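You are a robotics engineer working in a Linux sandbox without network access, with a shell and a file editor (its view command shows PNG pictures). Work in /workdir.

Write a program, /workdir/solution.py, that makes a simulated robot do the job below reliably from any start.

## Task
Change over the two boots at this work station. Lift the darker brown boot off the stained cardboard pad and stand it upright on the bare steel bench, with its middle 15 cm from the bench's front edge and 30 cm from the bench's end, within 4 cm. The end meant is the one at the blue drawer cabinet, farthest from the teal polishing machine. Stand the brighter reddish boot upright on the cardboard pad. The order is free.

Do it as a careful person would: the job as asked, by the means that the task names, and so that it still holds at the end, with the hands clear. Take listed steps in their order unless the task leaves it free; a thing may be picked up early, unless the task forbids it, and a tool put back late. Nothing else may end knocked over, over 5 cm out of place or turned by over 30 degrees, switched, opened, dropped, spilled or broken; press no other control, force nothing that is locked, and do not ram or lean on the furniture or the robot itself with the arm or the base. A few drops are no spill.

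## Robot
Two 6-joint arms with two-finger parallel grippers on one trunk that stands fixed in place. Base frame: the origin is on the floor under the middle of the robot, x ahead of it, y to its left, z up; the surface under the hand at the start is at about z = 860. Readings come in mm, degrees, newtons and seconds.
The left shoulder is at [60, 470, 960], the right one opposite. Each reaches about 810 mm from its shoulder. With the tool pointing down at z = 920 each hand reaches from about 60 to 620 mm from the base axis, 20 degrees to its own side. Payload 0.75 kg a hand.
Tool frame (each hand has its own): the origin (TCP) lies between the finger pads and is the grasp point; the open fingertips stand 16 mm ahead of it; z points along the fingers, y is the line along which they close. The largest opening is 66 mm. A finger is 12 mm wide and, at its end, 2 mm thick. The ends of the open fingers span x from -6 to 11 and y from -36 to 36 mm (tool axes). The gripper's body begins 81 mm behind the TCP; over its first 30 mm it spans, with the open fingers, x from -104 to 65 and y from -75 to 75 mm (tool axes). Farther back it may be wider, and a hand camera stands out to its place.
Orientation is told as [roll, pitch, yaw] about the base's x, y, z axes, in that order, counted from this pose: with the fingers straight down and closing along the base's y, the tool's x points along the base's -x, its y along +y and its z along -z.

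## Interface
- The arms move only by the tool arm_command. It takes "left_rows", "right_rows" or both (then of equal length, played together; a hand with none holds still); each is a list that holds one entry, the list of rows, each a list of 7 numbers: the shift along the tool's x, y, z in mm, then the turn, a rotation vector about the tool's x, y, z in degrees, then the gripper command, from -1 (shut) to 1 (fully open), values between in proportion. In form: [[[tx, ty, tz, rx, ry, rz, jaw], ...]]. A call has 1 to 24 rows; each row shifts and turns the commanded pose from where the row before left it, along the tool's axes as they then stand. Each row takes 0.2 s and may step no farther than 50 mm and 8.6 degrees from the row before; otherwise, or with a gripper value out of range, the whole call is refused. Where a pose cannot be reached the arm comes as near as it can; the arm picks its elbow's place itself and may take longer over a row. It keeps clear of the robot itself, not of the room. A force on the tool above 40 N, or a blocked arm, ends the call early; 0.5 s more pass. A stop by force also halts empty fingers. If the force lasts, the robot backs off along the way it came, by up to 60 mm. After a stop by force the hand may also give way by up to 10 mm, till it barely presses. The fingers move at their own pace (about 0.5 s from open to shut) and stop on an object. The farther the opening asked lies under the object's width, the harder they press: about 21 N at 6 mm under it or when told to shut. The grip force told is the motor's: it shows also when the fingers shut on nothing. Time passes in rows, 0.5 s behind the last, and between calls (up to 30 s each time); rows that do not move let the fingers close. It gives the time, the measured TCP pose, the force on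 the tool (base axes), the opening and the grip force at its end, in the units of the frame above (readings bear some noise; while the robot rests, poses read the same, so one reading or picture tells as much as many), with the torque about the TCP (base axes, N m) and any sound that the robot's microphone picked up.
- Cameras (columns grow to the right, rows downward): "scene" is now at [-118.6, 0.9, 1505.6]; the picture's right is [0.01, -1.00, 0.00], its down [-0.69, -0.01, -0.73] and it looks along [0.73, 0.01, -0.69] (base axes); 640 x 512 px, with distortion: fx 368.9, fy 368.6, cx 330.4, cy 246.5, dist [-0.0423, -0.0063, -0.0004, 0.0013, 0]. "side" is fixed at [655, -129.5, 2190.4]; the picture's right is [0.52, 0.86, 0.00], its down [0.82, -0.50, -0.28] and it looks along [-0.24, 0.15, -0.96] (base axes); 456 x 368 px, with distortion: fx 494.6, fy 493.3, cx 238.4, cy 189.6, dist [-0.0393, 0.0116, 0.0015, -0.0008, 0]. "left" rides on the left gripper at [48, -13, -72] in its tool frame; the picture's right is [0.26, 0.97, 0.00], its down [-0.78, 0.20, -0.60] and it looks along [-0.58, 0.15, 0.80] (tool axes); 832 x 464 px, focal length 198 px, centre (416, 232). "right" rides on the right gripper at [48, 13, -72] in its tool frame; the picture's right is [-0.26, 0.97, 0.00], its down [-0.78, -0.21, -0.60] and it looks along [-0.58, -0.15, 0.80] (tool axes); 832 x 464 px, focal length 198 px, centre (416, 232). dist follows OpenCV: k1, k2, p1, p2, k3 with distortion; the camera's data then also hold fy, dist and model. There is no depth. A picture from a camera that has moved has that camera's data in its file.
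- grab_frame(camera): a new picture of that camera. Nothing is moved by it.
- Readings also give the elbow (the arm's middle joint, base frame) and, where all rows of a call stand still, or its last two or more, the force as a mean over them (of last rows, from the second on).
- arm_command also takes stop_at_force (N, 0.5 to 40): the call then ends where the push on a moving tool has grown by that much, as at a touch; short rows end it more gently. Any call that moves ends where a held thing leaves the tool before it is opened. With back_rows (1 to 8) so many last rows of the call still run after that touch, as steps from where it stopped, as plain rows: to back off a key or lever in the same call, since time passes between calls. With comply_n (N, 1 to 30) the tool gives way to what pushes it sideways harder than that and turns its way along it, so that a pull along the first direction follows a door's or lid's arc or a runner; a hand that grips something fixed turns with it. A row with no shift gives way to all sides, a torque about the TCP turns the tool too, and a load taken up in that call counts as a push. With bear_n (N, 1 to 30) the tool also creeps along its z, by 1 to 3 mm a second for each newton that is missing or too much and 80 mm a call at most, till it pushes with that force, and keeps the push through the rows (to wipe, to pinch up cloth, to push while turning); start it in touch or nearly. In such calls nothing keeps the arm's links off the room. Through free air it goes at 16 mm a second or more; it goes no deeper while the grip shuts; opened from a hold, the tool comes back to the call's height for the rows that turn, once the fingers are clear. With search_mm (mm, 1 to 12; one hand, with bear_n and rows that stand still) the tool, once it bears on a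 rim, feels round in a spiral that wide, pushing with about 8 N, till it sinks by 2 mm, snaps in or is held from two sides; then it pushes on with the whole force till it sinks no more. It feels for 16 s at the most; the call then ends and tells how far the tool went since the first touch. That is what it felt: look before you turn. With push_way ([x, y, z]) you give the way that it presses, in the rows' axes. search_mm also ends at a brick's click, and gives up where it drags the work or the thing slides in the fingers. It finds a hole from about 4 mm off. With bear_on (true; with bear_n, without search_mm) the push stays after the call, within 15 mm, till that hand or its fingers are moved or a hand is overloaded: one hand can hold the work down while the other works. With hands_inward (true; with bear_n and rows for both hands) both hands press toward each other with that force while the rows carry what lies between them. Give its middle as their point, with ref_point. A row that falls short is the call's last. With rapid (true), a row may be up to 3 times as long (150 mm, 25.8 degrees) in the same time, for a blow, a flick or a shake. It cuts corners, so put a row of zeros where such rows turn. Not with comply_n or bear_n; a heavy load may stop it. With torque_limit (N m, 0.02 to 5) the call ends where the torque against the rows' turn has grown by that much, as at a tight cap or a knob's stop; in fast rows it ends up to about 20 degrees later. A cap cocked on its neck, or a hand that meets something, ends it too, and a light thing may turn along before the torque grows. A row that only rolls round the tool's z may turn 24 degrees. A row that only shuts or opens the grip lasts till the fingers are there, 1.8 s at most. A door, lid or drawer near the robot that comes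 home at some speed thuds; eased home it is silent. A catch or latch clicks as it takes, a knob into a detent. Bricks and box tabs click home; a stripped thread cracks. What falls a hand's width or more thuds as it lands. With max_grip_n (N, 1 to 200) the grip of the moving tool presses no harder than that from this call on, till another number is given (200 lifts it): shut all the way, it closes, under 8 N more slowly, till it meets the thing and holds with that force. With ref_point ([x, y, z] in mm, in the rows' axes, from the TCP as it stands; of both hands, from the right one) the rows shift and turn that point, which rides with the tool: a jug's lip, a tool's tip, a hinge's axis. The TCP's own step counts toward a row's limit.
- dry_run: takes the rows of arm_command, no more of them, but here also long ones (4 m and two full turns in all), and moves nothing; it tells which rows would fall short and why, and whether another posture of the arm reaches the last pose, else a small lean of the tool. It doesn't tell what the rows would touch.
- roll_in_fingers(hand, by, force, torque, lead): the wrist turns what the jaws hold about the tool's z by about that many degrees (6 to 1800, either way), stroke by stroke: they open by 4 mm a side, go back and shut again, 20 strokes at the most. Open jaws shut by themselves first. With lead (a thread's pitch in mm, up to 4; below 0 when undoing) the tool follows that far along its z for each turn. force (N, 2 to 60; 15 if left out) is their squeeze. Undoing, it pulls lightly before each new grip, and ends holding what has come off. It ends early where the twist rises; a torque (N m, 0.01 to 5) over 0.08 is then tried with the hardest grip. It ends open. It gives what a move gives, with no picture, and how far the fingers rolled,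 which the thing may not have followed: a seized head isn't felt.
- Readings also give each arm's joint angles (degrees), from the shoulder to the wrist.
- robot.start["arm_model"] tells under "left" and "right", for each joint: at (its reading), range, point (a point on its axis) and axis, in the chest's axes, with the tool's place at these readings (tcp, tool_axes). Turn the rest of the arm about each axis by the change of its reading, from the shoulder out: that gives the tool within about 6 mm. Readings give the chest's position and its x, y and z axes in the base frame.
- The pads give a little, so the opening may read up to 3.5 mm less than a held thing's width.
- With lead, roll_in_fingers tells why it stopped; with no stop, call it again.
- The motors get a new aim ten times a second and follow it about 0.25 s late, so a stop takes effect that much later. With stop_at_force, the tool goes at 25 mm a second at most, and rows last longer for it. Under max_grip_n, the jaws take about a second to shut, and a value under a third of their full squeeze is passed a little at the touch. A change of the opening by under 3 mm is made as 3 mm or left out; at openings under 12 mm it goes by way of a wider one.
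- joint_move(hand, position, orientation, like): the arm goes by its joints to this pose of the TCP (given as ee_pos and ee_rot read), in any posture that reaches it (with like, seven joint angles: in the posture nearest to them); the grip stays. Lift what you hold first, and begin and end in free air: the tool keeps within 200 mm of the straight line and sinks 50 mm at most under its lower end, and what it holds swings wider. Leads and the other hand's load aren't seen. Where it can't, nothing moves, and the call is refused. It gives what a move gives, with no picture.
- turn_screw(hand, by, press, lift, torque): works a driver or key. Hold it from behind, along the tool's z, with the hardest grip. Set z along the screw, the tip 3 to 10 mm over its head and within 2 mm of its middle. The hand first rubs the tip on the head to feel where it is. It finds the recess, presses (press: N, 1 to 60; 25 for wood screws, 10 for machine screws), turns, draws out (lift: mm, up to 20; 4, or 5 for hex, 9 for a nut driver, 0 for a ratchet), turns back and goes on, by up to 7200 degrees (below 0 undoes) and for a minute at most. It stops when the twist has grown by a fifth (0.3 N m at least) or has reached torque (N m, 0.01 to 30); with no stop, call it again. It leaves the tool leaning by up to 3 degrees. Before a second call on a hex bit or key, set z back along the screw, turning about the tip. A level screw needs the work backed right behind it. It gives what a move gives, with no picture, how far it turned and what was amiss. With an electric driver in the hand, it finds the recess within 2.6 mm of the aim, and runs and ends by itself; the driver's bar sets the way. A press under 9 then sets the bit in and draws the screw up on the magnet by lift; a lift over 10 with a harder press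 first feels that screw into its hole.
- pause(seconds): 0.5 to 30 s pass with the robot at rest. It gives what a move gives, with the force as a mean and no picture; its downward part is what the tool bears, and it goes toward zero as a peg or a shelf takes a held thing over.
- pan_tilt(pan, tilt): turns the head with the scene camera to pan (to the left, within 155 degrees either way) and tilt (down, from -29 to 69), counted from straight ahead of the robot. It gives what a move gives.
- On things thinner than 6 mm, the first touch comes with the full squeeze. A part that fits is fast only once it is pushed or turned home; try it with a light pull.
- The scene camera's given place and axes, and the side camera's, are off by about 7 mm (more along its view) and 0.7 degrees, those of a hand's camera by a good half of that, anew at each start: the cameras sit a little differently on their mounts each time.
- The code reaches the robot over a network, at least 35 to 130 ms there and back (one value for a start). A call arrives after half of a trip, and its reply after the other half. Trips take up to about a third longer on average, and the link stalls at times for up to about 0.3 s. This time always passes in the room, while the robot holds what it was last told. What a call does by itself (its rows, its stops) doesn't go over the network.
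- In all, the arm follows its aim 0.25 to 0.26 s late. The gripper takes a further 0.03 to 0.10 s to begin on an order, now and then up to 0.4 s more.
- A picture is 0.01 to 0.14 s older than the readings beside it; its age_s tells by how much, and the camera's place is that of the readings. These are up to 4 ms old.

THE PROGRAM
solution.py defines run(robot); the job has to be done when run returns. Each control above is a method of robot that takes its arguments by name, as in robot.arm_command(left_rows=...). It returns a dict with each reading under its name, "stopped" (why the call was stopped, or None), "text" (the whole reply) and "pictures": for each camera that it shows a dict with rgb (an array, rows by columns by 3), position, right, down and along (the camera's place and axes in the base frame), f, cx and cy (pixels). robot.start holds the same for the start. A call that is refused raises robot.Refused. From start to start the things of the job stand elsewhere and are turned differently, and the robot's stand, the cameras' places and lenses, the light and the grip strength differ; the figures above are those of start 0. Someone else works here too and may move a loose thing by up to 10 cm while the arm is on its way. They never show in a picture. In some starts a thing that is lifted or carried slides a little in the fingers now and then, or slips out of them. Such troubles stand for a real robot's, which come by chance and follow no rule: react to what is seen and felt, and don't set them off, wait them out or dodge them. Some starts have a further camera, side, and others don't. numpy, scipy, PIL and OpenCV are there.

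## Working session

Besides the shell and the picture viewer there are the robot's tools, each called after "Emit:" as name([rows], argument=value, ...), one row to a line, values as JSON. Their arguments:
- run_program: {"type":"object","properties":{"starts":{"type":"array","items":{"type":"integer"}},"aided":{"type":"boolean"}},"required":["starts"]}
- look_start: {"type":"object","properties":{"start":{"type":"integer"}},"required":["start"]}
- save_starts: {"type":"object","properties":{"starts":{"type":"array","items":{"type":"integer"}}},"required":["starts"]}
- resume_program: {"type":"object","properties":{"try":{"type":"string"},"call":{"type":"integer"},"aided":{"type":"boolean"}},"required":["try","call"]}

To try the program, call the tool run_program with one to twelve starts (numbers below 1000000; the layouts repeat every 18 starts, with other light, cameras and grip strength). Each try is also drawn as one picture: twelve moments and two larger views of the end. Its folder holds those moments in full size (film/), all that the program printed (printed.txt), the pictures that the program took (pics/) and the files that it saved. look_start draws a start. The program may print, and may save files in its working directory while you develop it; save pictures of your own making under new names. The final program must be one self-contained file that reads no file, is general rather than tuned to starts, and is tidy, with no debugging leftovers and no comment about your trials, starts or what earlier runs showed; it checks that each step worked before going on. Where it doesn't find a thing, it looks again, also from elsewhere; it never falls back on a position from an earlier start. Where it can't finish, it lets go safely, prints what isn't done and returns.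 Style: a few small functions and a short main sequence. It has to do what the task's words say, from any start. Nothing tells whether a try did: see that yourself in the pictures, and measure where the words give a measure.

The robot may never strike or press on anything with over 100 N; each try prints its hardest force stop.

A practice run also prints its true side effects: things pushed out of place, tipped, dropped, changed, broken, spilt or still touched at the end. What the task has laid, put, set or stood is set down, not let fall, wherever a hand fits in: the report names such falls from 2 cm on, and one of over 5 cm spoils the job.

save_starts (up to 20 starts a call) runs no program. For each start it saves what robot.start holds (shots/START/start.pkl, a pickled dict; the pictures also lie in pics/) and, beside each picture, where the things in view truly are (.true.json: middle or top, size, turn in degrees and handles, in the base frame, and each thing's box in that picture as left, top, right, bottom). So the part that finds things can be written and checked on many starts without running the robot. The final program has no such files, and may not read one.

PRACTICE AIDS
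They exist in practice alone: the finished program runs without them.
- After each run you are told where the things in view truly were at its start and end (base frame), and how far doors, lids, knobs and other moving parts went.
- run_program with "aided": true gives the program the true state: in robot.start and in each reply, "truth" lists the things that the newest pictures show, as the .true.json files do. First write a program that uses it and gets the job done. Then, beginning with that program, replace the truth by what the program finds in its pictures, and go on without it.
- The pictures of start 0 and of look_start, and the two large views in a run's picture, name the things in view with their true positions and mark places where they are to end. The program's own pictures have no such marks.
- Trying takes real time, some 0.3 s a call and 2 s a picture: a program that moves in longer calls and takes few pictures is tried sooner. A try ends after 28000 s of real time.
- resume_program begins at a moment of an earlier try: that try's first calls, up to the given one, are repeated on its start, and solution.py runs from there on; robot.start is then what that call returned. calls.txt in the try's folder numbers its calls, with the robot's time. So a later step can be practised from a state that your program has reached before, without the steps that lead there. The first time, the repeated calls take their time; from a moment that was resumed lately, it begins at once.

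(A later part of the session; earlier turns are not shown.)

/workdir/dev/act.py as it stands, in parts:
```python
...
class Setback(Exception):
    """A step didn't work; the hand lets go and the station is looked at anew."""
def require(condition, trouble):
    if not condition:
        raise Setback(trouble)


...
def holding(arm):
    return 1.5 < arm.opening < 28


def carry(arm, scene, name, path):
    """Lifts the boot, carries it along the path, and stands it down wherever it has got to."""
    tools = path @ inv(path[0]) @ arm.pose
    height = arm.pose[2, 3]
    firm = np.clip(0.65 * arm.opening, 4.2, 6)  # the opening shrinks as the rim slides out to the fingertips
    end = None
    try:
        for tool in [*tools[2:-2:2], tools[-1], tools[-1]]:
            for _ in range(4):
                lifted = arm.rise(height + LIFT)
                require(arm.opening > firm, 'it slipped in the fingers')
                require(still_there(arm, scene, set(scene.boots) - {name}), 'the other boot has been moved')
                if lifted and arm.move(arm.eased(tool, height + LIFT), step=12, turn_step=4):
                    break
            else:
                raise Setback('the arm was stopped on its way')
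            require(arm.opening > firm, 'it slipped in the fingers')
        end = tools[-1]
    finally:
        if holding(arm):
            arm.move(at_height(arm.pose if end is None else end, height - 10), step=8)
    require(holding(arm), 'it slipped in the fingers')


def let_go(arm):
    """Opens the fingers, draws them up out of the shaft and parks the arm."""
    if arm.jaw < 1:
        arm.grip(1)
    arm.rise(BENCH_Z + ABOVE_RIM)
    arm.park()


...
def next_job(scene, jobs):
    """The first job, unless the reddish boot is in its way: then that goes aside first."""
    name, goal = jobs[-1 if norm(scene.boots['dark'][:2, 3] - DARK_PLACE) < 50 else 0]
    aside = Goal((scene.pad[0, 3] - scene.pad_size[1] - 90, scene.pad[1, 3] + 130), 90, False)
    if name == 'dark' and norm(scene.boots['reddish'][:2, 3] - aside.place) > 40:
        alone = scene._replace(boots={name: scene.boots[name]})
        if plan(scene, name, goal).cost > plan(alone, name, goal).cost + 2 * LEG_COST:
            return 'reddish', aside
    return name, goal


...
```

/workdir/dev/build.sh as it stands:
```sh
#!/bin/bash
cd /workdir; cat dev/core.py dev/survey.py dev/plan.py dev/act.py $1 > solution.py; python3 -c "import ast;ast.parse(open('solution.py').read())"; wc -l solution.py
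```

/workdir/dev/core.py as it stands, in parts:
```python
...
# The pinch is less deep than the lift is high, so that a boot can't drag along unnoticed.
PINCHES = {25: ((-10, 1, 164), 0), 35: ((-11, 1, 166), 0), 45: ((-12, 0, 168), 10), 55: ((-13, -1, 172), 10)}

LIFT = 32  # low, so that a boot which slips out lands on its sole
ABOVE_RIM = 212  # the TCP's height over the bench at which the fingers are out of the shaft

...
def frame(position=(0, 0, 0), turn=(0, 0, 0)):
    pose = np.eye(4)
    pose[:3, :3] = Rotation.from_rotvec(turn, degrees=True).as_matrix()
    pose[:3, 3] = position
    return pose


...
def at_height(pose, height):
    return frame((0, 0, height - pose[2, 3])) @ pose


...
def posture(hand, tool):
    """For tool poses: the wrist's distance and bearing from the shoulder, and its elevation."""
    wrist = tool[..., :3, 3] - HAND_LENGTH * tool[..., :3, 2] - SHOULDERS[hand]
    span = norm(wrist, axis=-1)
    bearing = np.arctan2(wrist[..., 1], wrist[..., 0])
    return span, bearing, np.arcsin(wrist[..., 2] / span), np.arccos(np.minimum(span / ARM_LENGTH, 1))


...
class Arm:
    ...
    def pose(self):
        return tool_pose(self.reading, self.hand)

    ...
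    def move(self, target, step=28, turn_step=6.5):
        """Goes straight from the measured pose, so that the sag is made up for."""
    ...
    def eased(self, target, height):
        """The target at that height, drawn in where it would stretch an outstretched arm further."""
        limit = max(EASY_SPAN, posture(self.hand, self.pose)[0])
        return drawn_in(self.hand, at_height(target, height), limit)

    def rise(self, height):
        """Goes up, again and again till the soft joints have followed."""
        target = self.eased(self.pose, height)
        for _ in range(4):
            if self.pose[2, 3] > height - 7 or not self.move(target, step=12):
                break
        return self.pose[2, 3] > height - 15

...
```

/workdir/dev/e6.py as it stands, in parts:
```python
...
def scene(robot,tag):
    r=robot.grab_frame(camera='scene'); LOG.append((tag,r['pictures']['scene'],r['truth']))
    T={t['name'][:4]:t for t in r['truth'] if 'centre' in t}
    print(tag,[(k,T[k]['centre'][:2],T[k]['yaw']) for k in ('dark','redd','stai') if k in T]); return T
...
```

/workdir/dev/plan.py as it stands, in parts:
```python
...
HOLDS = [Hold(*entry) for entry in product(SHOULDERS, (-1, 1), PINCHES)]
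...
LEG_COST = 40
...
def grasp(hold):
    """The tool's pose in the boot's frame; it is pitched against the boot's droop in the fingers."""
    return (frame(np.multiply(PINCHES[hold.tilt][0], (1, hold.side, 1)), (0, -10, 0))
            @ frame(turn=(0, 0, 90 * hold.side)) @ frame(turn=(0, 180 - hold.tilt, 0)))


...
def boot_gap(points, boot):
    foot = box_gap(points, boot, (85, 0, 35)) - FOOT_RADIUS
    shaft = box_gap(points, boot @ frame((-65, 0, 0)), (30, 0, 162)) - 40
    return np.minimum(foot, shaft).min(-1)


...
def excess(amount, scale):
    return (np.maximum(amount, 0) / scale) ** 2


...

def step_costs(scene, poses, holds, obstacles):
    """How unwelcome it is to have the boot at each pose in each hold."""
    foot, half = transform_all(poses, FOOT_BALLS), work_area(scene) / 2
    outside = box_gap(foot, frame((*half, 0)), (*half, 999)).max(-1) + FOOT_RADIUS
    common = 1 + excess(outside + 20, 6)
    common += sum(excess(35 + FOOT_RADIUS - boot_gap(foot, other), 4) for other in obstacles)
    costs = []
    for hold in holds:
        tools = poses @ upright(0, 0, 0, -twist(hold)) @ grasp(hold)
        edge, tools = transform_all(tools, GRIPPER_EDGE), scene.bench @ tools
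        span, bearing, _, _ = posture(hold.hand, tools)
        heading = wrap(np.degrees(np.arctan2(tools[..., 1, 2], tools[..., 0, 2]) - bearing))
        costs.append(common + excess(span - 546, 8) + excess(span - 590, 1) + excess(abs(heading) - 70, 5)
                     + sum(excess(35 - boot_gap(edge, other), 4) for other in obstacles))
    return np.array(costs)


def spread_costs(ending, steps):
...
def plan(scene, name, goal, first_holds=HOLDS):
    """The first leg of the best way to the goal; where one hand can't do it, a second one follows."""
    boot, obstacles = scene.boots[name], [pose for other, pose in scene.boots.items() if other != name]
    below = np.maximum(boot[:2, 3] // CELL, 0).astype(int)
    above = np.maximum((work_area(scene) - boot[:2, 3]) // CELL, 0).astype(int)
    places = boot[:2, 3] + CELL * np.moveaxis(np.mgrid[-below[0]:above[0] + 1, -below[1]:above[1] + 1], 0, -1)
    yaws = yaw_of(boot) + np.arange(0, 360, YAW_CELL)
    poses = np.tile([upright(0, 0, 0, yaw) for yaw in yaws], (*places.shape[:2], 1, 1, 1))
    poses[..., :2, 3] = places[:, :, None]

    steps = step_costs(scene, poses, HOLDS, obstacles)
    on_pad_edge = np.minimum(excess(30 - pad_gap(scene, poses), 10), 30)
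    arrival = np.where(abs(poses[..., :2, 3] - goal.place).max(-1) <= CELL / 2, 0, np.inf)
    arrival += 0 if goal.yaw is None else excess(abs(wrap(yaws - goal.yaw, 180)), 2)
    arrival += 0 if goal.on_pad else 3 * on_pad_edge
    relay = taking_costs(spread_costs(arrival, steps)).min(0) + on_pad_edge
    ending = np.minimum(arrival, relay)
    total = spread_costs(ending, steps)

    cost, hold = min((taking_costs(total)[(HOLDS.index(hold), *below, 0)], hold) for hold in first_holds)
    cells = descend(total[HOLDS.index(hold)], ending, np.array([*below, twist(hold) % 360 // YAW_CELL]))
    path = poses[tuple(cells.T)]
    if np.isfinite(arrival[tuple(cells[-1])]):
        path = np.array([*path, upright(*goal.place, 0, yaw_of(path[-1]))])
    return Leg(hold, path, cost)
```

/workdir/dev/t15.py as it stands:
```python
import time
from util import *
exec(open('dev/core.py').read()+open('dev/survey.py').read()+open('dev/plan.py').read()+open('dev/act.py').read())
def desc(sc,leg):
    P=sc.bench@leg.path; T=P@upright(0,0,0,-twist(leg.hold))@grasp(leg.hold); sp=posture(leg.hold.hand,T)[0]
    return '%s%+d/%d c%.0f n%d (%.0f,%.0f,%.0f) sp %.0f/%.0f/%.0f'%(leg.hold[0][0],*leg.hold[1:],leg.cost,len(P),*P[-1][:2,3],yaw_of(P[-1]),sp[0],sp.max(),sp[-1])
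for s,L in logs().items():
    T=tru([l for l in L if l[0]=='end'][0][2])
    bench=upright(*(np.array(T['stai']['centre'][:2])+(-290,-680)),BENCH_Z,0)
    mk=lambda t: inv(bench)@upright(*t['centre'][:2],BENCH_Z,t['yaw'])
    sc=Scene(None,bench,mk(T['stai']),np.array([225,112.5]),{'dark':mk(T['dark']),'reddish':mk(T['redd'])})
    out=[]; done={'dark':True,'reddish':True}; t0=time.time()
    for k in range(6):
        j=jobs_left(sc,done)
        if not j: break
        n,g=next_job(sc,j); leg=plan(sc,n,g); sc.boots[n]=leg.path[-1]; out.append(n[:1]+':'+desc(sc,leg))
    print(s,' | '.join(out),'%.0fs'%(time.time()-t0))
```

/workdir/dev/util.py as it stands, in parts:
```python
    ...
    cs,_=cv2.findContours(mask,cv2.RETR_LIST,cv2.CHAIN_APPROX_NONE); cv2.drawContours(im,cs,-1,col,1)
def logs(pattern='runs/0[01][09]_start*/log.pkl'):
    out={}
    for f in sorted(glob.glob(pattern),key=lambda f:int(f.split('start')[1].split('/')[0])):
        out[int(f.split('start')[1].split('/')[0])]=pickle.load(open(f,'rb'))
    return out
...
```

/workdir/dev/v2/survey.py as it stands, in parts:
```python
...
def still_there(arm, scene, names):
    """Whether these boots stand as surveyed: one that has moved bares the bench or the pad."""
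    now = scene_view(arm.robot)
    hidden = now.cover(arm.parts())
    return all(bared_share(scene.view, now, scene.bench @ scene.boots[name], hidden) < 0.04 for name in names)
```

```bash
cd /workdir && python3 dev/dig.py '019_*' | cut -c1-190
```

```text
== runs/019_start36
dark l-1/45 (582,188 y80) (440,-51 y-10) 539 552 552 | w [11.9, 7.2] low 4,19,18,21,20,23,19,15,16,-3 t 14 stops 0 pad 589 234
dark r1/25 (435,-71 y2) (445,-139 y2) 520 521 490 | w [6.8, 6.3] low 22,26,22,28,28,0 t 2 stops 0 pad 589 234
redd l1/25 (345,252 y-94) (588,267 y-94) 360 532 532 | w [7.0, 6.1] low 14,27,24,25,24,22,22,21,22,3 t 4 stops 0 pad 592 230
== runs/019_start37
dark l-1/55 (632,182 y84) (497,-61 y4) 559 559 558 | w [12.5, 10.6] low 16,23,32,35,31,37,38,33,31,34,-3 t 6 stops 0 pad 640 234
dark r1/35 (506,-58 y7) (501,-145 y-3) 562 562 504 | w [9.9, 9.5] low 29,22,24,36,34,0 t 1 stops 0 pad 640 234
redd l-1/35 (409,251 y90) (644,270 y90) 416 576 575 | w [8.7, 6.8] low 18,29,32,30,22,22,20,22,22,4 t 7 stops 0 pad 642 236
== runs/019_start43
dark l-1/55 (629,175 y83) (490,-85 y13) 559 565 565 | w [10.4, 9.8] low 23,32,20,27,36,33,38,34,33,32,-1 t 2 stops 0 pad 639 232
dark r1/25 (498,-91 y10) (502,-154 y-20) 559 559 512 | w [7.4, 0.0] low 19,0 t 3 stops 1 pad 639 232 it slipped in the fingers.
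dark r1/25 (513,-100 y0) (502,-154 y-30) 557 557 512 | w [8.2, 7.4] low 15,28,16,23,22,0 t 4 stops 0 pad 639 232
redd l-1/45 (408,279 y93) (643,264 y93) 397 574 568 | w [12.2, 6.2] low 8,18,20,17,16,18,15,16,0 t 14 stops 0 pad 640 232 it slipped in the fingers.
redd l-1/55 (680,259 y85) (635,259 y95) 557 557 543 | w [11.3, 6.4] low 17,20,21,27,26,1 t 10 stops 0 pad 640 233
== runs/019_start48
dark l-1/45 (584,177 y83) (466,-64 y3) 551 567 567 | w [10.4, 10.4] low 22,31,31,35,35,42,32,46,40,0 t 4 stops 0 pad 590 232
dark r1/25 (469,-62 y5) (452,-141 y-25) 550 550 484 | w [] low  t  stops 0 pad 590 232 a boot has been moved.
dark r1/25 (515,-137 y7) (453,-147 y17) 546 546 504 | w [6.8, 6.1] low 17,19,26,23,-1 t 4 stops 0 pad 590 232
redd l-1/25 (396,264 y75) (590,264 y85) 411 563 559 | w [5.8, 5.8] low 22,29,36,30,29,29,29,29,4 t 1 stops 0 pad 590 232
== runs/019_start49
dark l-1/55 (585,143 y83) (448,-99 y3) 549 556 556 | w [12.2, 0.0] low 12,22,4 t 7 stops 1 pad 596 185 it slipped in the fingers.
dark l-1/55 (618,132 y83) (461,-90 y3) 577 577 557 | w [12.2, 0.0] low 8,4 t 6 stops 1 pad 595 191 it slipped in the fingers.
dark l-1/55 (634,137 y85) (457,-85 y-5) 591 591 558 | w [10.8, 0.0] low 3,3,4,4 t 2 stops 2 pad 588 197 it slipped in the fingers.
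dark l-1/55 (625,150 y86) (448,-92 y-4) 577 577 557 | w [11.2, 7.9] low 2,29,30,38,24,16,22,29,30,20,-1 t 7 stops 0 pad 586 201
dark r1/25 (438,-133 y9) (441,-231 y-21) 493 498 433 | w [] low  t  stops 0 pad 586 201 a boot has been moved.
redd l-1/35 (375,235 y101) (587,244 y91) 427 552 542 | w [9.7, 0.0] low 23,31,0 t 1 stops 1 pad 586 201 it slipped in the fingers.
redd l-1/35 (402,238 y96) (588,241 y96) 432 553 553 | w [10.8, 3.6] low 0,0,-1 t 2 stops 0 pad 586 201 it slipped in the fingers.
redd l-1/35 (402,241 y111) (586,244 y91) 456 542 542 | w [9.7, 9.4] low 21,32,36,31,33,28,29,28,4 t 2 stops 0 pad 588 199
dark r1/25 (439,-177 y8) (450,-207 y8) 472 479 468 | w [7.6, 7.6] low 19,35,34,33,0 t 1 stops 0 pad 588 199
== runs/019_start50
dark l-1/55 (580,124 y84) (481,-97 y4) 561 573 573 | w [11.8, 11.2] low 22,32,24,29,50,34,35,38,35,37,0 t 3 stops 0 pad 588 184
dark r1/25 (490,-95 y3) (460,-183 y-37) 545 545 468 | w [] low  t  stops 0 pad 588 184 a boot has been moved.
redd l-1/35 (393,193 y79) (577,212 y89) 430 549 549 | w [8.7, 8.7] low 16,26,32,26,27,26,26,27,4 t 2 stops 0 pad 589 184
dark r1/25 (466,-186 y4) (455,-189 y24) 485 497 497 | w [5.9, 0.0] low 18,28,0 t 2 stops 1 pad 589 184 it slipped in the fingers.
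dark r1/25 (466,-183 y4) (454,-187 y24) 486 497 497 | w [5.3, 5.0] low 17,28,36,32,0 t 1 stops 0 pad 589 184
== runs/019_start51
dark l-1/55 (583,130 y83) (466,-91 y3) 556 560 560 | w [12.2, 11.1] low 22,32,22,29,51,34,23,29,30,23,32,30,31,-1 t 3 stops 1 pad 590 182
dark r1/25 (465,-104 y5) (451,-205 y-35) 524 524 451 | w [5.9, 5.9] low 19,22,29,35,34,32,31,0 t 2 stops 0 pad 589 188
redd l-1/35 (378,223 y99) (586,224 y89) 434 549 549 | w [8.5, 8.5] low 15,31,35,32,32,30,31,31,4 t 1 stops 0 pad 589 188
== runs/019_start52
dark l-1/45 (582,178 y82) (463,-63 y2) 548 564 564 | w [10.5, 10.1] low 23,30,32,33,32,38,32,29,28,0 t 1 stops 0 pad 590 232
redd l-1/35 (368,236 y81) (593,265 y91) 390 537 537 | w [8.4, 3.8] low 0,-1 t 4 stops 0 pad 590 232 it slipped in the fingers.
redd l-1/35 (359,236 y89) (592,266 y89) 399 543 533 | w [9.1, 0.0] low 24,0,0 t 1 stops 1 pad 590 232 it slipped in the fingers.
redd l-1/35 (357,236 y84) (593,266 y94) 391 549 542 | w [8.0, 8.0] low 20,27,30,26,30,28,25,27,28,4 t 2 stops 0 pad 590 232
dark r1/25 (441,-123 y-1) (451,-151 y-31) 494 503 478 | w [6.6, 6.3] low 20,22,29,33,36,35,0 t 3 stops 0 pad 590 232
== runs/019_start53
redd l-1/25 (415,191 y90) (398,313 y90) 484 484 403 | w [5.9, 4.3] low -1,2,10,0 t 3 stops 0 pad 590 180 it slipped in the fingers.
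redd l-1/25 (421,233 y96) (401,313 y86) 469 469 401 | w [6.2, 4.7] low 0,3,14,10,8,0 t 3 stops 0 pad 590 180
dark l-1/45 (582,127 y81) (382,-12 y71) 579 579 566 | w [9.8, 6.6] low 12,35,33,34,32,31,34,30,-2 t 7 stops 0 pad 590 181
dark r-1/25 (399,-15 y80) (448,-216 y80) 552 552 447 | w [5.9, 0.0] low 24,26,0 t 1 stops 1 pad 590 181 it slipped in the fingers.
dark r-1/25 (406,-73 y76) (453,-215 y76) 515 515 453 | w [5.9, 5.9] low 23,27,34,31,30,31,0 t 1 stops 0 pad 590 181
redd l-1/35 (402,314 y98) (603,209 y88) 388 567 567 | w [8.6, 8.6] low 19,30,32,29,30,29,29,30,4 t 1 stops 0 pad 590 181
== runs/019_start55
dark l-1/55 (634,181 y83) (496,-60 y3) 559 559 558 | w [11.7, 6.9] low 14,17,25,28,35,27,24,28,41,28,-2 t 12 stops 0 pad 640 232
dark r1/35 (505,-75 y16) (497,-149 y6) 566 566 511 | w [8.1, 7.8] low 18,30,25,33,30,-1 t 1 stops 0 pad 640 232
redd l-1/35 (410,250 y89) (652,267 y89) 417 581 581 | w [9.0, 7.8] low 13,22,29,22,24,22,23,25,25,3 t 5 stops 0 pad 643 234
== runs/019_start58
dark l-1/55 (632,180 y81) (491,-79 y11) 554 562 562 | w [12.2, 0.0] low 4,4 t 0 stops 1 pad 639 232 it slipped in the fingers.
dark l-1/55 (645,177 y85) (504,-62 y5) 573 573 562 | w [11.4, 5.7] low 5,20,29,31,15,-6 t 15 stops 0 pad 640 234 it slipped in the fingers.
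dark l-1/55 (645,29 y49) (504,-70 y9) 603 603 565 | w [] low  t  stops 0 pad 640 234 the hand does not get to it.
dark l-1/55 (645,29 y48) (504,-70 y8) 602 602 565 | w [] low  t  stops 0 pad 640 234 the hand does not get to it.
dark l-1/55 (635,29 y45) (495,-69 y5) 593 593 561 | w [10.3, 7.2] low -1,0,0,0,0,1,1,0 t 2 stops 4 pad 632 254 the arm was stopped on its way.
dark l-1/55 (613,54 y47) (492,-65 y7) 563 563 555 | w [10.6, 0.0] low 14,16,17,18,15,15,21,22,22,-1 t 7 stops 2 pad 637 256 it slipped in the fingers.
dark l-1/55 (575,-7 y48) (495,-66 y8) 581 581 557 | w [10.6, 0.0] low 0,-1,-1,0,5,2,30,29,0 t 9 stops 4 pad 634 268 it slipped in the fingers.
dark r1/35 (503,-77 y21) (498,-140 y11) 571 571 523 | w [9.1, 8.4] low 18,21,24,33,30,26,0 t 2 stops 0 pad 634 268
redd l-1/35 (406,232 y95) (635,300 y85) 436 549 549 | w [8.7, 8.4] low 20,28,31,28,28,27,29,28,23,3 t 2 stops 0 pad 636 269
== runs/019_start61
dark l-1/55 (629,177 y83) (506,-61 y3) 558 565 565 | w [11.9, 10.4] low 22,28,27,42,21,29,49,36,26,28,-1 t 3 stops 0 pad 640 233
dark r1/35 (506,-75 y6) (494,-159 y-34) 552 552 472 | w [] low  t  stops 0 pad 640 233 a boot has been moved.
redd l-1/45 (407,279 y92) (639,263 y92) 395 573 564 | w [10.7, 10.1] low 17,30,32,30,29,28,30,27,30,4 t 1 stops 0 pad 640 233
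dark r1/25 (521,-147 y7) (500,-156 y17) 547 547 538 | w [7.8, 7.5] low 22,21,22,35,0 t 2 stops 0 pad 640 233
```

```bash
cd /workdir && python3 - <<'EOF'
p='dev/plan.py'; s=open(p).read()
s=s.replace('''    costs = []
    for hold in holds:
''','''    costs, spans = [], []
    for hold in HOLDS:
''').replace("def step_costs(scene, poses, holds, obstacles):","def step_costs(scene, poses, obstacles):").replace("step_costs(scene, poses, HOLDS, obstacles)","step_costs(scene, poses, obstacles)")
s=s.replace('''                     + sum(excess(35 - boot_gap(edge, other), 4) for other in obstacles))
    return np.array(costs)
''','''                     + sum(excess(35 - boot_gap(edge, other), 4) for other in obstacles))
        spans.append(span)
    return costs + excess(np.min(spans, 0) - 525, 6)  # a boot that slips out must stay within reach
''')
open(p,'w').write(s)
s=open('dev/t15.py').read()
s=s.replace("    return '%s%+d/%d c%.0f n%d (%.0f,%.0f,%.0f) sp %.0f/%.0f/%.0f'%(","    best=np.min([posture(h.hand,P@grasp(h))[0] for h in HOLDS],0)\n    return ('[%s] '%','.join('%.0f'%b for b in best[::2]) if best.max()>528 and P[0,0,3]>560 else '')+'%s%+d/%d c%.0f n%d (%.0f,%.0f,%.0f) sp %.0f/%.0f/%.0f'%(")
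open('dev/t15.py','w').write(s)
EOF
python3 dev/t15.py | cut -c1-250
```

```text
18 d:l-1/45 c126 n13 (459,-61,-0) sp 541/562/562 | d:r+1/25 c45 n6 (450,-150,-0) sp 541/541/486 | r:l+1/25 c54 n12 (585,260,-93) sp 420/532/532 11s
19 d:[531,513,514,520,518,545] l-1/45 c218 n12 (489,-41,-0) sp 577/577/567 | d:r+1/35 c60 n7 (500,-150,-10) sp 550/550/493 | r:l-1/35 c68 n13 (635,260,90) sp 417/572/572 11s
20 d:l-1/45 c189 n12 (459,-51,10) sp 573/573/551 | d:r+1/25 c49 n9 (450,-200,10) sp 553/553/473 | r:l-1/35 c64 n12 (585,210,92) sp 422/560/560 10s
21 r:l-1/25 c52 n6 (388,310,95) sp 464/464/405 | d:l-1/45 c168 n11 (379,9,80) sp 573/573/568 | d:r-1/25 c57 n12 (450,-200,110) sp 562/562/454 | r:l-1/35 c64 n12 (585,210,85) sp 378/552/550 10s
22 r:l-1/25 c65 n11 (438,360,87) sp 501/501/407 | d:[531,508,508,514,520,524,537,517] l-1/55 c180 n15 (509,-61,-0) sp 550/570/570 | d:r+1/35 c53 n6 (500,-150,-0) sp 554/554/505 | r:l-1/35 c69 n12 (635,260,87) sp 375/569/567 11s
23 r:l-1/25 c46 n6 (388,310,92) sp 461/461/401 | d:l-1/45 c169 n11 (379,9,80) sp 573/573/568 | d:r-1/25 c57 n12 (450,-200,110) sp 562/562/454 | r:l-1/35 c63 n12 (585,210,92) sp 373/562/560 10s
24 d:l-1/45 c126 n13 (459,-61,-0) sp 541/562/562 | d:r+1/25 c45 n6 (450,-150,-0) sp 541/541/486 | r:l-1/35 c67 n13 (585,260,88) sp 363/536/529 11s
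25 d:[531,513,514,523,524,545] l-1/45 c206 n12 (489,-41,-0) sp 577/577/567 | d:r+1/35 c60 n7 (500,-150,-10) sp 550/550/493 | r:l-1/45 c87 n13 (635,260,93) sp 394/564/564 11s
26 r:l-1/25 c55 n8 (388,310,94) sp 473/473/403 | d:l-1/45 c168 n11 (379,9,80) sp 573/573/568 | d:r-1/25 c57 n12 (450,-200,110) sp 562/562/454 | r:l-1/35 c67 n12 (585,210,84) sp 376/550/548 11s
27 r:l-1/35 c74 n10 (388,310,87) sp 508/508/366 | d:l-1/45 c167 n11 (379,9,80) sp 573/573/568 | d:r-1/25 c57 n12 (450,-200,110) sp 562/562/454 | r:l-1/35 c61 n12 (585,210,87) sp 366/554/553 11s
28 d:l-1/45 c133 n13 (459,-61,-0) sp 541/562/562 | d:r+1/25 c45 n6 (450,-150,-0) sp 541/541/486 | r:l-1/25 c52 n11 (585,260,88) sp 435/561/561 11s
29 d:l-1/45 c166 n11 (379,9,80) sp 573/573/568 | d:r-1/25 c57 n12 (450,-200,110) sp 562/562/454 | r:l-1/35 c63 n11 (585,210,89) sp 369/556/556 6s
30 d:l-1/45 c126 n13 (459,-61,-0) sp 541/562/562 | d:r+1/25 c45 n6 (450,-150,-0) sp 541/541/486 | r:l-1/25 c58 n12 (585,260,86) sp 408/560/558 11s
31 r:l-1/25 c61 n9 (388,310,92) sp 509/509/401 | d:l-1/45 c169 n11 (379,9,80) sp 573/573/568 | d:r-1/25 c57 n12 (450,-200,110) sp 562/562/454 | r:l-1/35 c63 n12 (585,210,92) sp 373/562/560 10s
32 r:l-1/25 c47 n8 (388,310,90) sp 454/454/399 | d:l-1/45 c168 n11 (379,9,80) sp 573/573/568 | d:r-1/25 c57 n12 (450,-200,110) sp 562/562/454 | r:l-1/35 c60 n12 (585,210,90) sp 370/559/557 11s
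33 d:l-1/45 c230 n11 (459,-51,10) sp 573/573/551 | d:r+1/25 c49 n9 (450,-200,10) sp 553/553/473 | r:l-1/35 c66 n13 (585,210,89) sp 435/557/556 12s
34 d:l-1/45 c126 n13 (459,-61,-0) sp 541/562/562 | d:r+1/25 c45 n6 (450,-150,-0) sp 541/541/486 | r:l-1/25 c68 n13 (585,260,92) sp 416/565/565 12s
35 d:l-1/45 c180 n11 (459,-51,10) sp 573/573/551 | d:r+1/25 c49 n9 (450,-200,10) sp 553/553/473 | r:l-1/35 c58 n11 (585,210,91) sp 402/559/559 12sTraceback (most recent call last):
  File "/workdir/dev/t15.py", line 9, in <module>
    T=tru([l for l in L if l[0]=='end'][0][2])
          ~~~~~~~~~~~~~~~~~~~~~~~~~~~~~^^^
IndexError: list index out of range
```

```bash
cd /workdir && python3 - <<'EOF'
p='dev/core.py'; s=open(p).read()
s=s.replace("45: ((-12, 0, 168), 10), 55: ((-13, -1, 172), 10)}","45: ((-12, 0, 167), 10), 55: ((-13, -1, 171), 10)}")
s=s.replace('''
LIFT = 32''','''# A boot that rolls in the fingers lets them close further: per mm, its sole swings out this far.
SWING = np.array([-4.2, 0, 4.2])  # tool axes

LIFT = 32''')
open(p,'w').write(s)
p='dev/act.py'; s=open(p).read()
s=s.replace("+ 2 * LEG_COST:","+ 1.5 * LEG_COST:")
a=s.index("def carry("); b=s.index("def let_go(arm):")
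s=s[:a]+'''def carry(arm, scene, name, path):
    """Lifts the boot, carries it along the path, and stands it down wherever it has got to."""
    tools = path @ inv(path[0]) @ arm.pose
    height, opening = arm.pose[2, 3], arm.opening
    firm = np.clip(0.65 * opening, 4.2, 6)  # below it, only the very edge of the rim is pinched
    end = None
    try:
        for tool in [*tools[2:-2:2], tools[-1], tools[-1]]:
            for _ in range(4):
                lifted = arm.rise(height + LIFT)
                require(arm.opening > firm, 'it slipped in the fingers')
                require(still_there(arm, scene, set(scene.boots) - {name}), 'the other boot has been moved')
                aim = tool @ frame(SWING * (arm.opening - opening))
                if lifted and arm.move(arm.eased(aim, height + LIFT), step=12, turn_step=4):
                    break
            else:
                raise Setback('the arm was stopped on its way')
            require(arm.opening > firm, 'it slipped in the fingers')
        end = aim
    finally:
        if holding(arm):
            arm.move(at_height(arm.pose if end is None else end, height - 10), step=8)
    require(holding(arm), 'it slipped in the fingers')


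'''+s[b:]
open(p,'w').write(s)
s=open('dev/util.py').read().replace("runs/0[01][09]_start*","runs/0[01][09]_start[123][0-9]").replace("def logs(pattern='runs/0[01][09]_start[123][0-9]/log.pkl')","def logs(pattern='runs/0[01][09]_start[123][0-9]/log.pkl')")
s=s.replace("        out[int(f","        if '019_' not in f: out[int(f")
open('dev/util.py','w').write(s)
EOF
dev/build.sh dev/dbg.py
```

```text
845 solution.py
```

Emit:
run_program(starts=[43,49,58,54,56,57,59,60,62,63,64,67], aided=true)

```text
start 43: the program ran to its end; ended at 179 s after 152 calls; force stops 0; side effects: none; picture: runs/020_start43/film.png
truly, at the start (base frame, mm): dark right boot middle [629.0, 179.0, 962.0], turned 90.0 degrees; reddish left boot middle [407.0, 281.0, 959.0], turned 103.0 degrees; stained cardboard pad middle [640.0, 230.0, 862.0], turned 90.0 degrees
truly, at the end (base frame, mm): dark right boot middle [501.0, -155.0, 958.0], turned -21.0 degrees; reddish left boot middle [647.0, 257.0, 962.0], turned 91.0 degrees; stained cardboard pad middle [644.0, 234.0, 862.0], turned 91.0 degrees
With the dark boot: it slipped in the fingers.

start 49: the program ran to its end; ended at 170 s after 144 calls; force stops 0; side effects: none; picture: runs/020_start49/film.png
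truly, at the start (base frame, mm): dark right boot middle [579.0, 129.0, 962.0], turned 90.0 degrees; reddish left boot middle [375.0, 225.0, 959.0], turned 102.0 degrees; stained cardboard pad middle [590.0, 180.0, 862.0], turned 90.0 degrees; detector switch middle [433.0, 990.0, 925.0], turned to 0.0 degrees (shut 0.0, open 90.0); tack tin middle [410.0, 1150.0, 885.0], turned 90.0 degrees
truly, at the end (base frame, mm): dark right boot middle [462.0, -211.0, 958.0], turned 83.0 degrees; reddish left boot middle [591.0, 216.0, 962.0], turned 90.0 degrees; stained cardboard pad middle [590.0, 182.0, 862.0], turned 90.0 degrees
truly, parts that move: detector switch turns from 0 (shut) to 90 (open) degrees: 0 at the start, 0 to 0 on the way, 0 at the end

start 58: the program ran to its end; ended at 210 s after 189 calls; force stops 0; side effects: none; picture: runs/020_start58/film.png
truly, at the start (base frame, mm): dark right boot middle [629.0, 179.0, 962.0], turned 90.0 degrees; reddish left boot middle [406.0, 232.0, 959.0], turned 97.0 degrees; stained cardboard pad middle [640.0, 230.0, 862.0], turned 90.0 degrees
truly, at the end (base frame, mm): dark right boot middle [493.0, -149.0, 958.0], turned -14.0 degrees; finishing bench top top [692.0, 750.0, 860.0], turned -90.0 degrees; reddish left boot middle [626.0, 188.0, 962.0], turned 93.0 degrees; stained cardboard pad middle [629.0, 163.0, 862.0], turned 94.0 degrees
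With the dark boot: it slipped in the fingers.
With the dark boot: a boot has been moved.

start 54: the program ran to its end; ended at 136 s after 113 calls; force stops 0; side effects: none; picture: runs/020_start54/film.png
truly, at the start (base frame, mm): dark right boot middle [579.0, 179.0, 962.0], turned 90.0 degrees; reddish left boot middle [348.0, 249.0, 959.0], turned -91.0 degrees; stained cardboard pad middle [590.0, 230.0, 862.0], turned 90.0 degrees
truly, at the end (base frame, mm): dark right boot middle [449.0, -156.0, 958.0], turned -11.0 degrees; reddish left boot middle [593.0, 266.0, 962.0], turned -91.0 degrees; stained cardboard pad middle [591.0, 230.0, 862.0], turned 90.0 degrees

start 56: the program ran to its end; ended at 129 s after 126 calls; force stops 1, the hardest at 40 N; side effects: none; picture: runs/020_start56/film.png
truly, at the start (base frame, mm): dark right boot middle [579.0, 129.0, 962.0], turned 90.0 degrees; reddish left boot middle [384.0, 253.0, 959.0], turned 102.0 degrees; stained cardboard pad middle [590.0, 180.0, 862.0], turned 90.0 degrees
truly, at the end (base frame, mm): dark right boot middle [447.0, -204.0, 958.0], turned 98.0 degrees; reddish left boot middle [588.0, 202.0, 962.0], turned 89.0 degrees; stained cardboard pad middle [590.0, 184.0, 862.0], turned 90.0 degrees

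start 57: the program ran to its end; ended at 175 s after 145 calls; force stops 0; side effects: none; picture: runs/020_start57/film.png
truly, at the start (base frame, mm): dark right boot middle [579.0, 129.0, 962.0], turned 90.0 degrees; reddish left boot middle [373.0, 189.0, 959.0], turned 94.0 degrees; stained cardboard pad middle [590.0, 180.0, 862.0], turned 90.0 degrees; detector switch middle [433.0, 990.0, 925.0], turned to 0.0 degrees (shut 0.0, open 90.0); tack tin middle [410.0, 1150.0, 885.0], turned 90.0 degrees
truly, at the end (base frame, mm): dark right boot middle [450.0, -191.0, 958.0], turned -28.0 degrees; reddish left boot middle [581.0, 208.0, 962.0], turned 93.0 degrees; stained cardboard pad middle [590.0, 183.0, 862.0], turned 90.0 degrees
truly, parts that move: detector switch turns from 0 (shut) to 90 (open) degrees: 0 at the start, 0 to 0 on the way, 0 at the end

start 59: the program ran to its end; ended at 169 s after 157 calls; force stops 1, the hardest at 40 N; side effects: none; picture: runs/020_start59/film.png
truly, at the start (base frame, mm): dark right boot middle [579.0, 129.0, 962.0], turned 90.0 degrees; reddish left boot middle [416.0, 234.0, 959.0], turned 92.0 degrees; stained cardboard pad middle [590.0, 180.0, 862.0], turned 90.0 degrees
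truly, at the end (base frame, mm): dark right boot middle [452.0, -206.0, 958.0], turned 92.0 degrees; reddish left boot middle [583.0, 202.0, 962.0], turned 90.0 degrees; stained cardboard pad middle [589.0, 184.0, 862.0], turned 90.0 degrees

start 60: the program ran to its end; ended at 207 s after 169 calls; force stops 0; side effects: none; picture: runs/020_start60/film.png
truly, at the start (base frame, mm): dark right boot middle [579.0, 179.0, 962.0], turned 90.0 degrees; reddish left boot middle [372.0, 278.0, 959.0], turned 78.0 degrees; stained cardboard pad middle [590.0, 230.0, 862.0], turned 90.0 degrees
truly, at the end (base frame, mm): dark right boot middle [449.0, -147.0, 958.0], turned -6.0 degrees; finishing bench top top [642.0, 750.0, 860.0], turned -90.0 degrees; reddish left boot middle [597.0, 256.0, 962.0], turned 87.0 degrees; stained cardboard pad middle [592.0, 233.0, 862.0], turned 90.0 degrees
With the dark boot: it slipped in the fingers.
With the dark boot: it slipped in the fingers.

start 62: the program ran to its end; ended at 185 s after 162 calls; force stops 0; side effects: none; picture: runs/020_start62/film.png
truly, at the start (base frame, mm): dark right boot middle [579.0, 129.0, 962.0], turned 90.0 degrees; finishing bench top top [642.0, 700.0, 860.0], turned -90.0 degrees; reddish left boot middle [376.0, 186.0, 959.0], turned 94.0 degrees; stained cardboard pad middle [590.0, 180.0, 862.0], turned 90.0 degrees
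truly, at the end (base frame, mm): dark right boot middle [449.0, -191.0, 958.0], turned -29.0 degrees; reddish left boot middle [589.0, 210.0, 962.0], turned 86.0 degrees; stained cardboard pad middle [593.0, 183.0, 862.0], turned 90.0 degrees
With the reddish boot: a boot has been moved.

start 63: the program ran to its end; ended at 178 s after 169 calls; force stops 0; side effects: none; picture: runs/020_start63/film.png
truly, at the start (base frame, mm): dark right boot middle [579.0, 129.0, 962.0], turned 90.0 degrees; reddish left boot middle [366.0, 185.0, 959.0], turned 110.0 degrees; stained cardboard pad middle [590.0, 180.0, 862.0], turned 90.0 degrees
truly, at the end (base frame, mm): dark right boot middle [458.0, -212.0, 958.0], turned 83.0 degrees; reddish left boot middle [586.0, 208.0, 962.0], turned 90.0 degrees; stained cardboard pad middle [588.0, 185.0, 862.0], turned 90.0 degrees

start 64: the program ran to its end; ended at 206 s after 170 calls; force stops 0; side effects: none; picture: runs/020_start64/film.png
truly, at the start (base frame, mm): dark right boot middle [579.0, 179.0, 962.0], turned 90.0 degrees; reddish left boot middle [396.0, 249.0, 959.0], turned 88.0 degrees; stained cardboard pad middle [590.0, 230.0, 862.0], turned 90.0 degrees
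truly, at the end (base frame, mm): dark right boot middle [450.0, -140.0, 958.0], turned -33.0 degrees; finishing bench top top [642.0, 750.0, 860.0], turned -90.0 degrees; reddish left boot middle [589.0, 262.0, 962.0], turned 86.0 degrees; stained cardboard pad middle [598.0, 237.0, 862.0], turned 89.0 degrees
With the dark boot: it slipped in the fingers.
With the dark boot: it slipped in the fingers.

start 67: the program ran to its end; ended at 326 s after 265 calls; force stops 0; side effects: none; picture: runs/020_start67/film.png
truly, at the start (base frame, mm): dark right boot middle [579.0, 129.0, 962.0], turned 90.0 degrees; reddish left boot middle [375.0, 225.0, 959.0], turned 102.0 degrees; stained cardboard pad middle [590.0, 180.0, 862.0], turned 90.0 degrees
truly, at the end (base frame, mm): dark right boot middle [448.0, -201.0, 958.0], turned 18.0 degrees; reddish left boot middle [618.0, 232.0, 962.0], turned 96.0 degrees; stained cardboard pad middle [607.0, 202.0, 862.0], turned 90.0 degrees
With the dark boot: it slipped in the fingers.
With the dark boot: it slipped in the fingers.
With the dark boot: it slipped in the fingers.
With the dark boot: it slipped in the fingers.
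With the dark boot: a boot has been moved.
With the dark boot: it slipped in the fingers.
```

```bash
cd /workdir && python3 dev/dig.py '020_*' | head -120
```

```text
== runs/020_start43
dark l-1/45 (633,176 y83) (496,-46 y3) 588 588 572 | w [12.1, 11.4] low 11,31,32,38,28,20,24,31,45,32,-1 t 4 stops 0 pad 644 232
dark r1/35 (502,-41 y2) (504,-153 y-28) 561 561 483 | w [10.6, 0.0] low 18,11,15,0 t 11 stops 1 pad 644 234 it slipped in the fingers.
dark r1/25 (535,-100 y-20) (506,-158 y-20) 564 564 513 | w [7.4, 7.0] low 16,28,23,29,27,0 t 2 stops 0 pad 644 234
redd l-1/45 (408,278 y93) (648,265 y83) 396 555 552 | w [10.8, 8.2] low 8,19,23,20,20,19,15,19,19,2 t 9 stops 0 pad 644 234
== runs/020_start49
redd l-1/25 (374,233 y101) (390,317 y91) 449 449 397 | w [7.2, 7.2] low 18,32,36,31,31,0 t 1 stops 0 pad 590 180
dark l-1/45 (582,139 y82) (384,-5 y72) 573 573 563 | w [12.2, 12.2] low 21,32,28,32,37,35,37,32,0 t 2 stops 0 pad 589 182
dark r-1/25 (387,-24 y73) (457,-215 y83) 547 547 452 | w [6.1, 5.4] low 19,32,30,32,32,30,19,25,-1 t 5 stops 0 pad 589 182
redd l-1/35 (393,316 y93) (593,223 y93) 376 565 561 | w [10.4, 10.4] low 25,32,33,34,31,32,27,4 t 1 stops 0 pad 590 182
== runs/020_start54
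dark l-1/45 (583,189 y82) (461,-51 y2) 541 555 555 | w [11.2, 10.8] low 24,30,30,34,34,29,33,24,25,0 t 3 stops 0 pad 589 232
dark r1/25 (454,-44 y3) (444,-149 y3) 550 550 484 | w [5.5, 5.1] low 21,20,26,26,27,-1 t 4 stops 0 pad 589 232
redd l1/25 (346,253 y-93) (587,265 y-93) 361 532 532 | w [6.3, 6.5] low 20,32,31,32,28,29,29,27,27,4 t 1 stops 0 pad 591 230
== runs/020_start56
dark l-1/45 (582,124 y82) (382,4 y72) 581 581 553 | w [12.0, 7.2] low 5,10,7,11,26,27,25,22,26,25,26,26,-3 t 14 stops 1 pad 590 183
dark r-1/25 (378,11 y78) (455,-194 y98) 566 566 458 | w [5.2, 4.8] low 26,23,32,32,31,27,28,0 t 2 stops 0 pad 590 183
redd l-1/35 (389,319 y107) (594,212 y87) 393 558 558 | w [7.2, 7.2] low 18,25,28,24,24,24,25,19,1 t 4 stops 0 pad 590 184
== runs/020_start57
redd l-1/25 (380,199 y93) (395,323 y93) 464 464 400 | w [5.8, 5.8] low 23,27,31,29,29,29,0 t 3 stops 0 pad 590 180
dark l-1/55 (585,135 y81) (465,-105 y1) 550 571 571 | w [11.9, 7.5] low 13,23,23,28,33,28,28,31,48,37,0 t 15 stops 0 pad 590 182
dark r1/25 (470,-112 y17) (451,-195 y-23) 535 535 455 | w [6.4, 6.4] low 21,28,32,32,32,0 t 2 stops 0 pad 590 182
redd l-1/35 (395,321 y93) (590,226 y93) 373 563 557 | w [8.4, 7.2] low 13,21,24,22,21,22,23,18,1 t 6 stops 0 pad 590 183
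== runs/020_start58
redd l-1/25 (405,230 y95) (441,363 y85) 461 461 407 | w [6.5, 6.5] low 21,30,33,29,30,28,28,0 t 1 stops 0 pad 640 230
dark l-1/55 (631,180 y81) (487,-78 y11) 552 559 559 | w [11.8, 0.0] low 4,4 t 0 stops 1 pad 639 234 it slipped in the fingers.
dark l-1/45 (633,180 y72) (490,-38 y2) 566 566 564 | w [11.4, 11.0] low 22,36,25,26,39,36,35,32,40,30,2 t 1 stops 0 pad 642 235
dark r1/35 (501,-31 y5) (503,-143 y-35) 570 570 486 | w [] low  t  stops 0 pad 625 164 a boot has been moved.
redd l-1/45 (446,363 y70) (628,196 y90) 339 587 587 | w [11.0, 10.3] low 16,27,28,27,25,29,28,29,3 t 3 stops 0 pad 629 163
dark r1/25 (500,-112 y8) (500,-145 y-12) 548 548 518 | w [5.7, 5.7] low 20,26,31,31,0 t 2 stops 0 pad 629 163
== runs/020_start59
redd l-1/25 (414,233 y91) (390,309 y91) 459 459 401 | w [7.1, 7.1] low 12,21,26,21,21,-1 t 5 stops 0 pad 590 180
dark l-1/45 (581,133 y82) (382,-8 y72) 575 575 564 | w [12.6, 8.2] low 10,20,4,16,16,17,24,24,23,20,19,25,20,-4 t 13 stops 1 pad 589 183
dark r-1/25 (392,-8 y81) (454,-192 y91) 553 553 459 | w [6.3, 6.0] low 23,10,15,28,21,21,22,21,-1 t 5 stops 0 pad 589 183
redd l-1/35 (389,304 y89) (587,216 y89) 373 554 554 | w [8.7, 8.0] low 16,23,25,23,23,23,24,21,3 t 3 stops 0 pad 589 184
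== runs/020_start60
dark l-1/45 (584,191 y82) (460,-47 y2) 540 552 552 | w [10.9, 5.9] low 19,30,17,24,19,-6 t 14 stops 0 pad 589 233 it slipped in the fingers.
dark l-1/45 (530,53 y48) (468,-46 y-2) 539 558 558 | w [11.3, 6.6] low 8,16,19,30,28,23,-5 t 13 stops 0 pad 591 232
dark r1/25 (473,-66 y13) (450,-158 y-17) 557 557 474 | w [5.9, 0.0] low 18,17,-1,0 t 9 stops 1 pad 591 232 it slipped in the fingers.
redd l-1/25 (375,288 y76) (593,275 y86) 387 559 559 | w [7.0, 5.9] low 16,22,25,22,24,21,21,19,19,3 t 7 stops 0 pad 592 233
dark r1/25 (478,-134 y-4) (451,-153 y-4) 512 512 483 | w [6.6, 6.2] low 11,22,31,27,-1 t 3 stops 0 pad 592 233
== runs/020_start62
redd l-1/25 (383,176 y93) (392,302 y93) 483 483 410 | w [] low  t  stops 0 pad 590 180 a boot has been moved.
redd l-1/25 (380,116 y93) (384,306 y93) 525 525 402 | w [5.3, 5.3] low 22,32,29,29,30,28,29,30,0 t 1 stops 0 pad 590 180
dark l-1/55 (583,124 y82) (467,-98 y2) 558 566 566 | w [12.5, 8.2] low 15,19,18,23,34,29,26,23,30,29,28,2 t 12 stops 0 pad 592 182
dark r1/25 (470,-102 y13) (455,-196 y-27) 535 535 457 | w [7.0, 6.5] low 10,26,23,18,17,15,0 t 6 stops 0 pad 592 183
redd l-1/35 (384,308 y85) (595,219 y85) 363 552 552 | w [7.7, 7.4] low 17,24,25,23,23,23,22,23,2 t 4 stops 0 pad 593 183
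== runs/020_start63
redd l-1/45 (374,175 y99) (400,301 y89) 469 469 369 | w [10.6, 8.6] low 13,25,26,23,21,22,-1 t 6 stops 0 pad 590 180
dark l-1/45 (586,121 y81) (386,1 y71) 585 585 556 | w [9.9, 9.6] low 18,36,34,33,30,32,34,36,35,-1 t 2 stops 0 pad 586 184
dark r-1/25 (396,-4 y72) (461,-218 y82) 568 568 454 | w [6.9, 6.6] low 9,30,31,29,28,27,27,27,27,-1 t 4 stops 0 pad 586 184
redd l-1/35 (398,304 y101) (595,207 y91) 398 573 568 | w [7.3, 7.3] low 20,30,30,27,28,25,25,23,3 t 2 stops 0 pad 588 185
== runs/020_start64
dark l-1/45 (577,175 y82) (456,-65 y2) 546 562 562 | w [11.5, 0.0] low 25,33,28,26,4 t 2 stops 1 pad 589 231 it slipped in the fingers.
dark l-1/45 (576,85 y40) (455,-55 y10) 542 554 551 | w [9.3, 0.0] low 27,40,30,0 t 1 stops 1 pad 592 234 it slipped in the fingers.
dark l-1/45 (535,-2 y30) (454,-62 y10) 565 565 556 | w [10.8, 10.5] low 33,15,29,38,38,-1 t 2 stops 0 pad 595 234
dark r1/25 (462,-61 y14) (447,-156 y-36) 552 552 475 | w [5.6, 4.7] low 20,22,29,30,27,26,26,-1 t 7 stops 0 pad 594 234
redd l-1/25 (393,242 y87) (588,257 y87) 436 565 563 | w [5.9, 5.9] low 18,29,34,30,29,27,26,26,4 t 1 stops 0 pad 598 237
== runs/020_start67
dark l-1/45 (579,138 y82) (457,-81 y2) 570 573 573 | w [11.9, 0.0] low 11,16,24,27,29,4 t 12 stops 1 pad 587 184 it slipped in the fingers.
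dark l-1/45 (573,77 y54) (452,-62 y4) 558 560 556 | w [10.9, 0.3] low 18,30,4 t 1 stops 0 pad 588 192 it slipped in the fingers.
dark l-1/45 (558,39 y33) (457,-60 y13) 554 562 556 | w [11.6, 7.8] low 10,19,22,27,29,-4 t 10 stops 0 pad 599 193
dark r1/25 (457,-71 y24) (445,-207 y-36) 554 554 446 | w [6.5, 3.4] low 3,-1,-1 t 3 stops 0 pad 603 198 it slipped in the fingers.
dark r1/25 (457,-92 y14) (448,-205 y14) 532 532 473 | w [6.8, 3.7] low 12,0,-1,0 t 6 stops 0 pad 607 202 it slipped in the fingers.
dark r1/25 (450,-108 y15) (443,-206 y15) 520 520 471 | w [] low  t  stops 0 pad 607 202 a boot has been moved.
redd l-1/35 (374,235 y100) (604,241 y90) 427 556 556 | w [8.8, 5.8] low 12,19,25,21,22,23,24,22,23,1 t 12 stops 0 pad 607 202
dark r1/25 (432,-158 y17) (449,-202 y17) 484 490 478 | w [7.1, 4.4] low 0,0,0 t 2 stops 0 pad 607 202 it slipped in the fingers.
dark r1/25 (433,-152 y18) (449,-203 y18) 489 495 480 | w [7.1, 5.8] low 6,19,29,23,23,0 t 6 stops 0 pad 607 202
```

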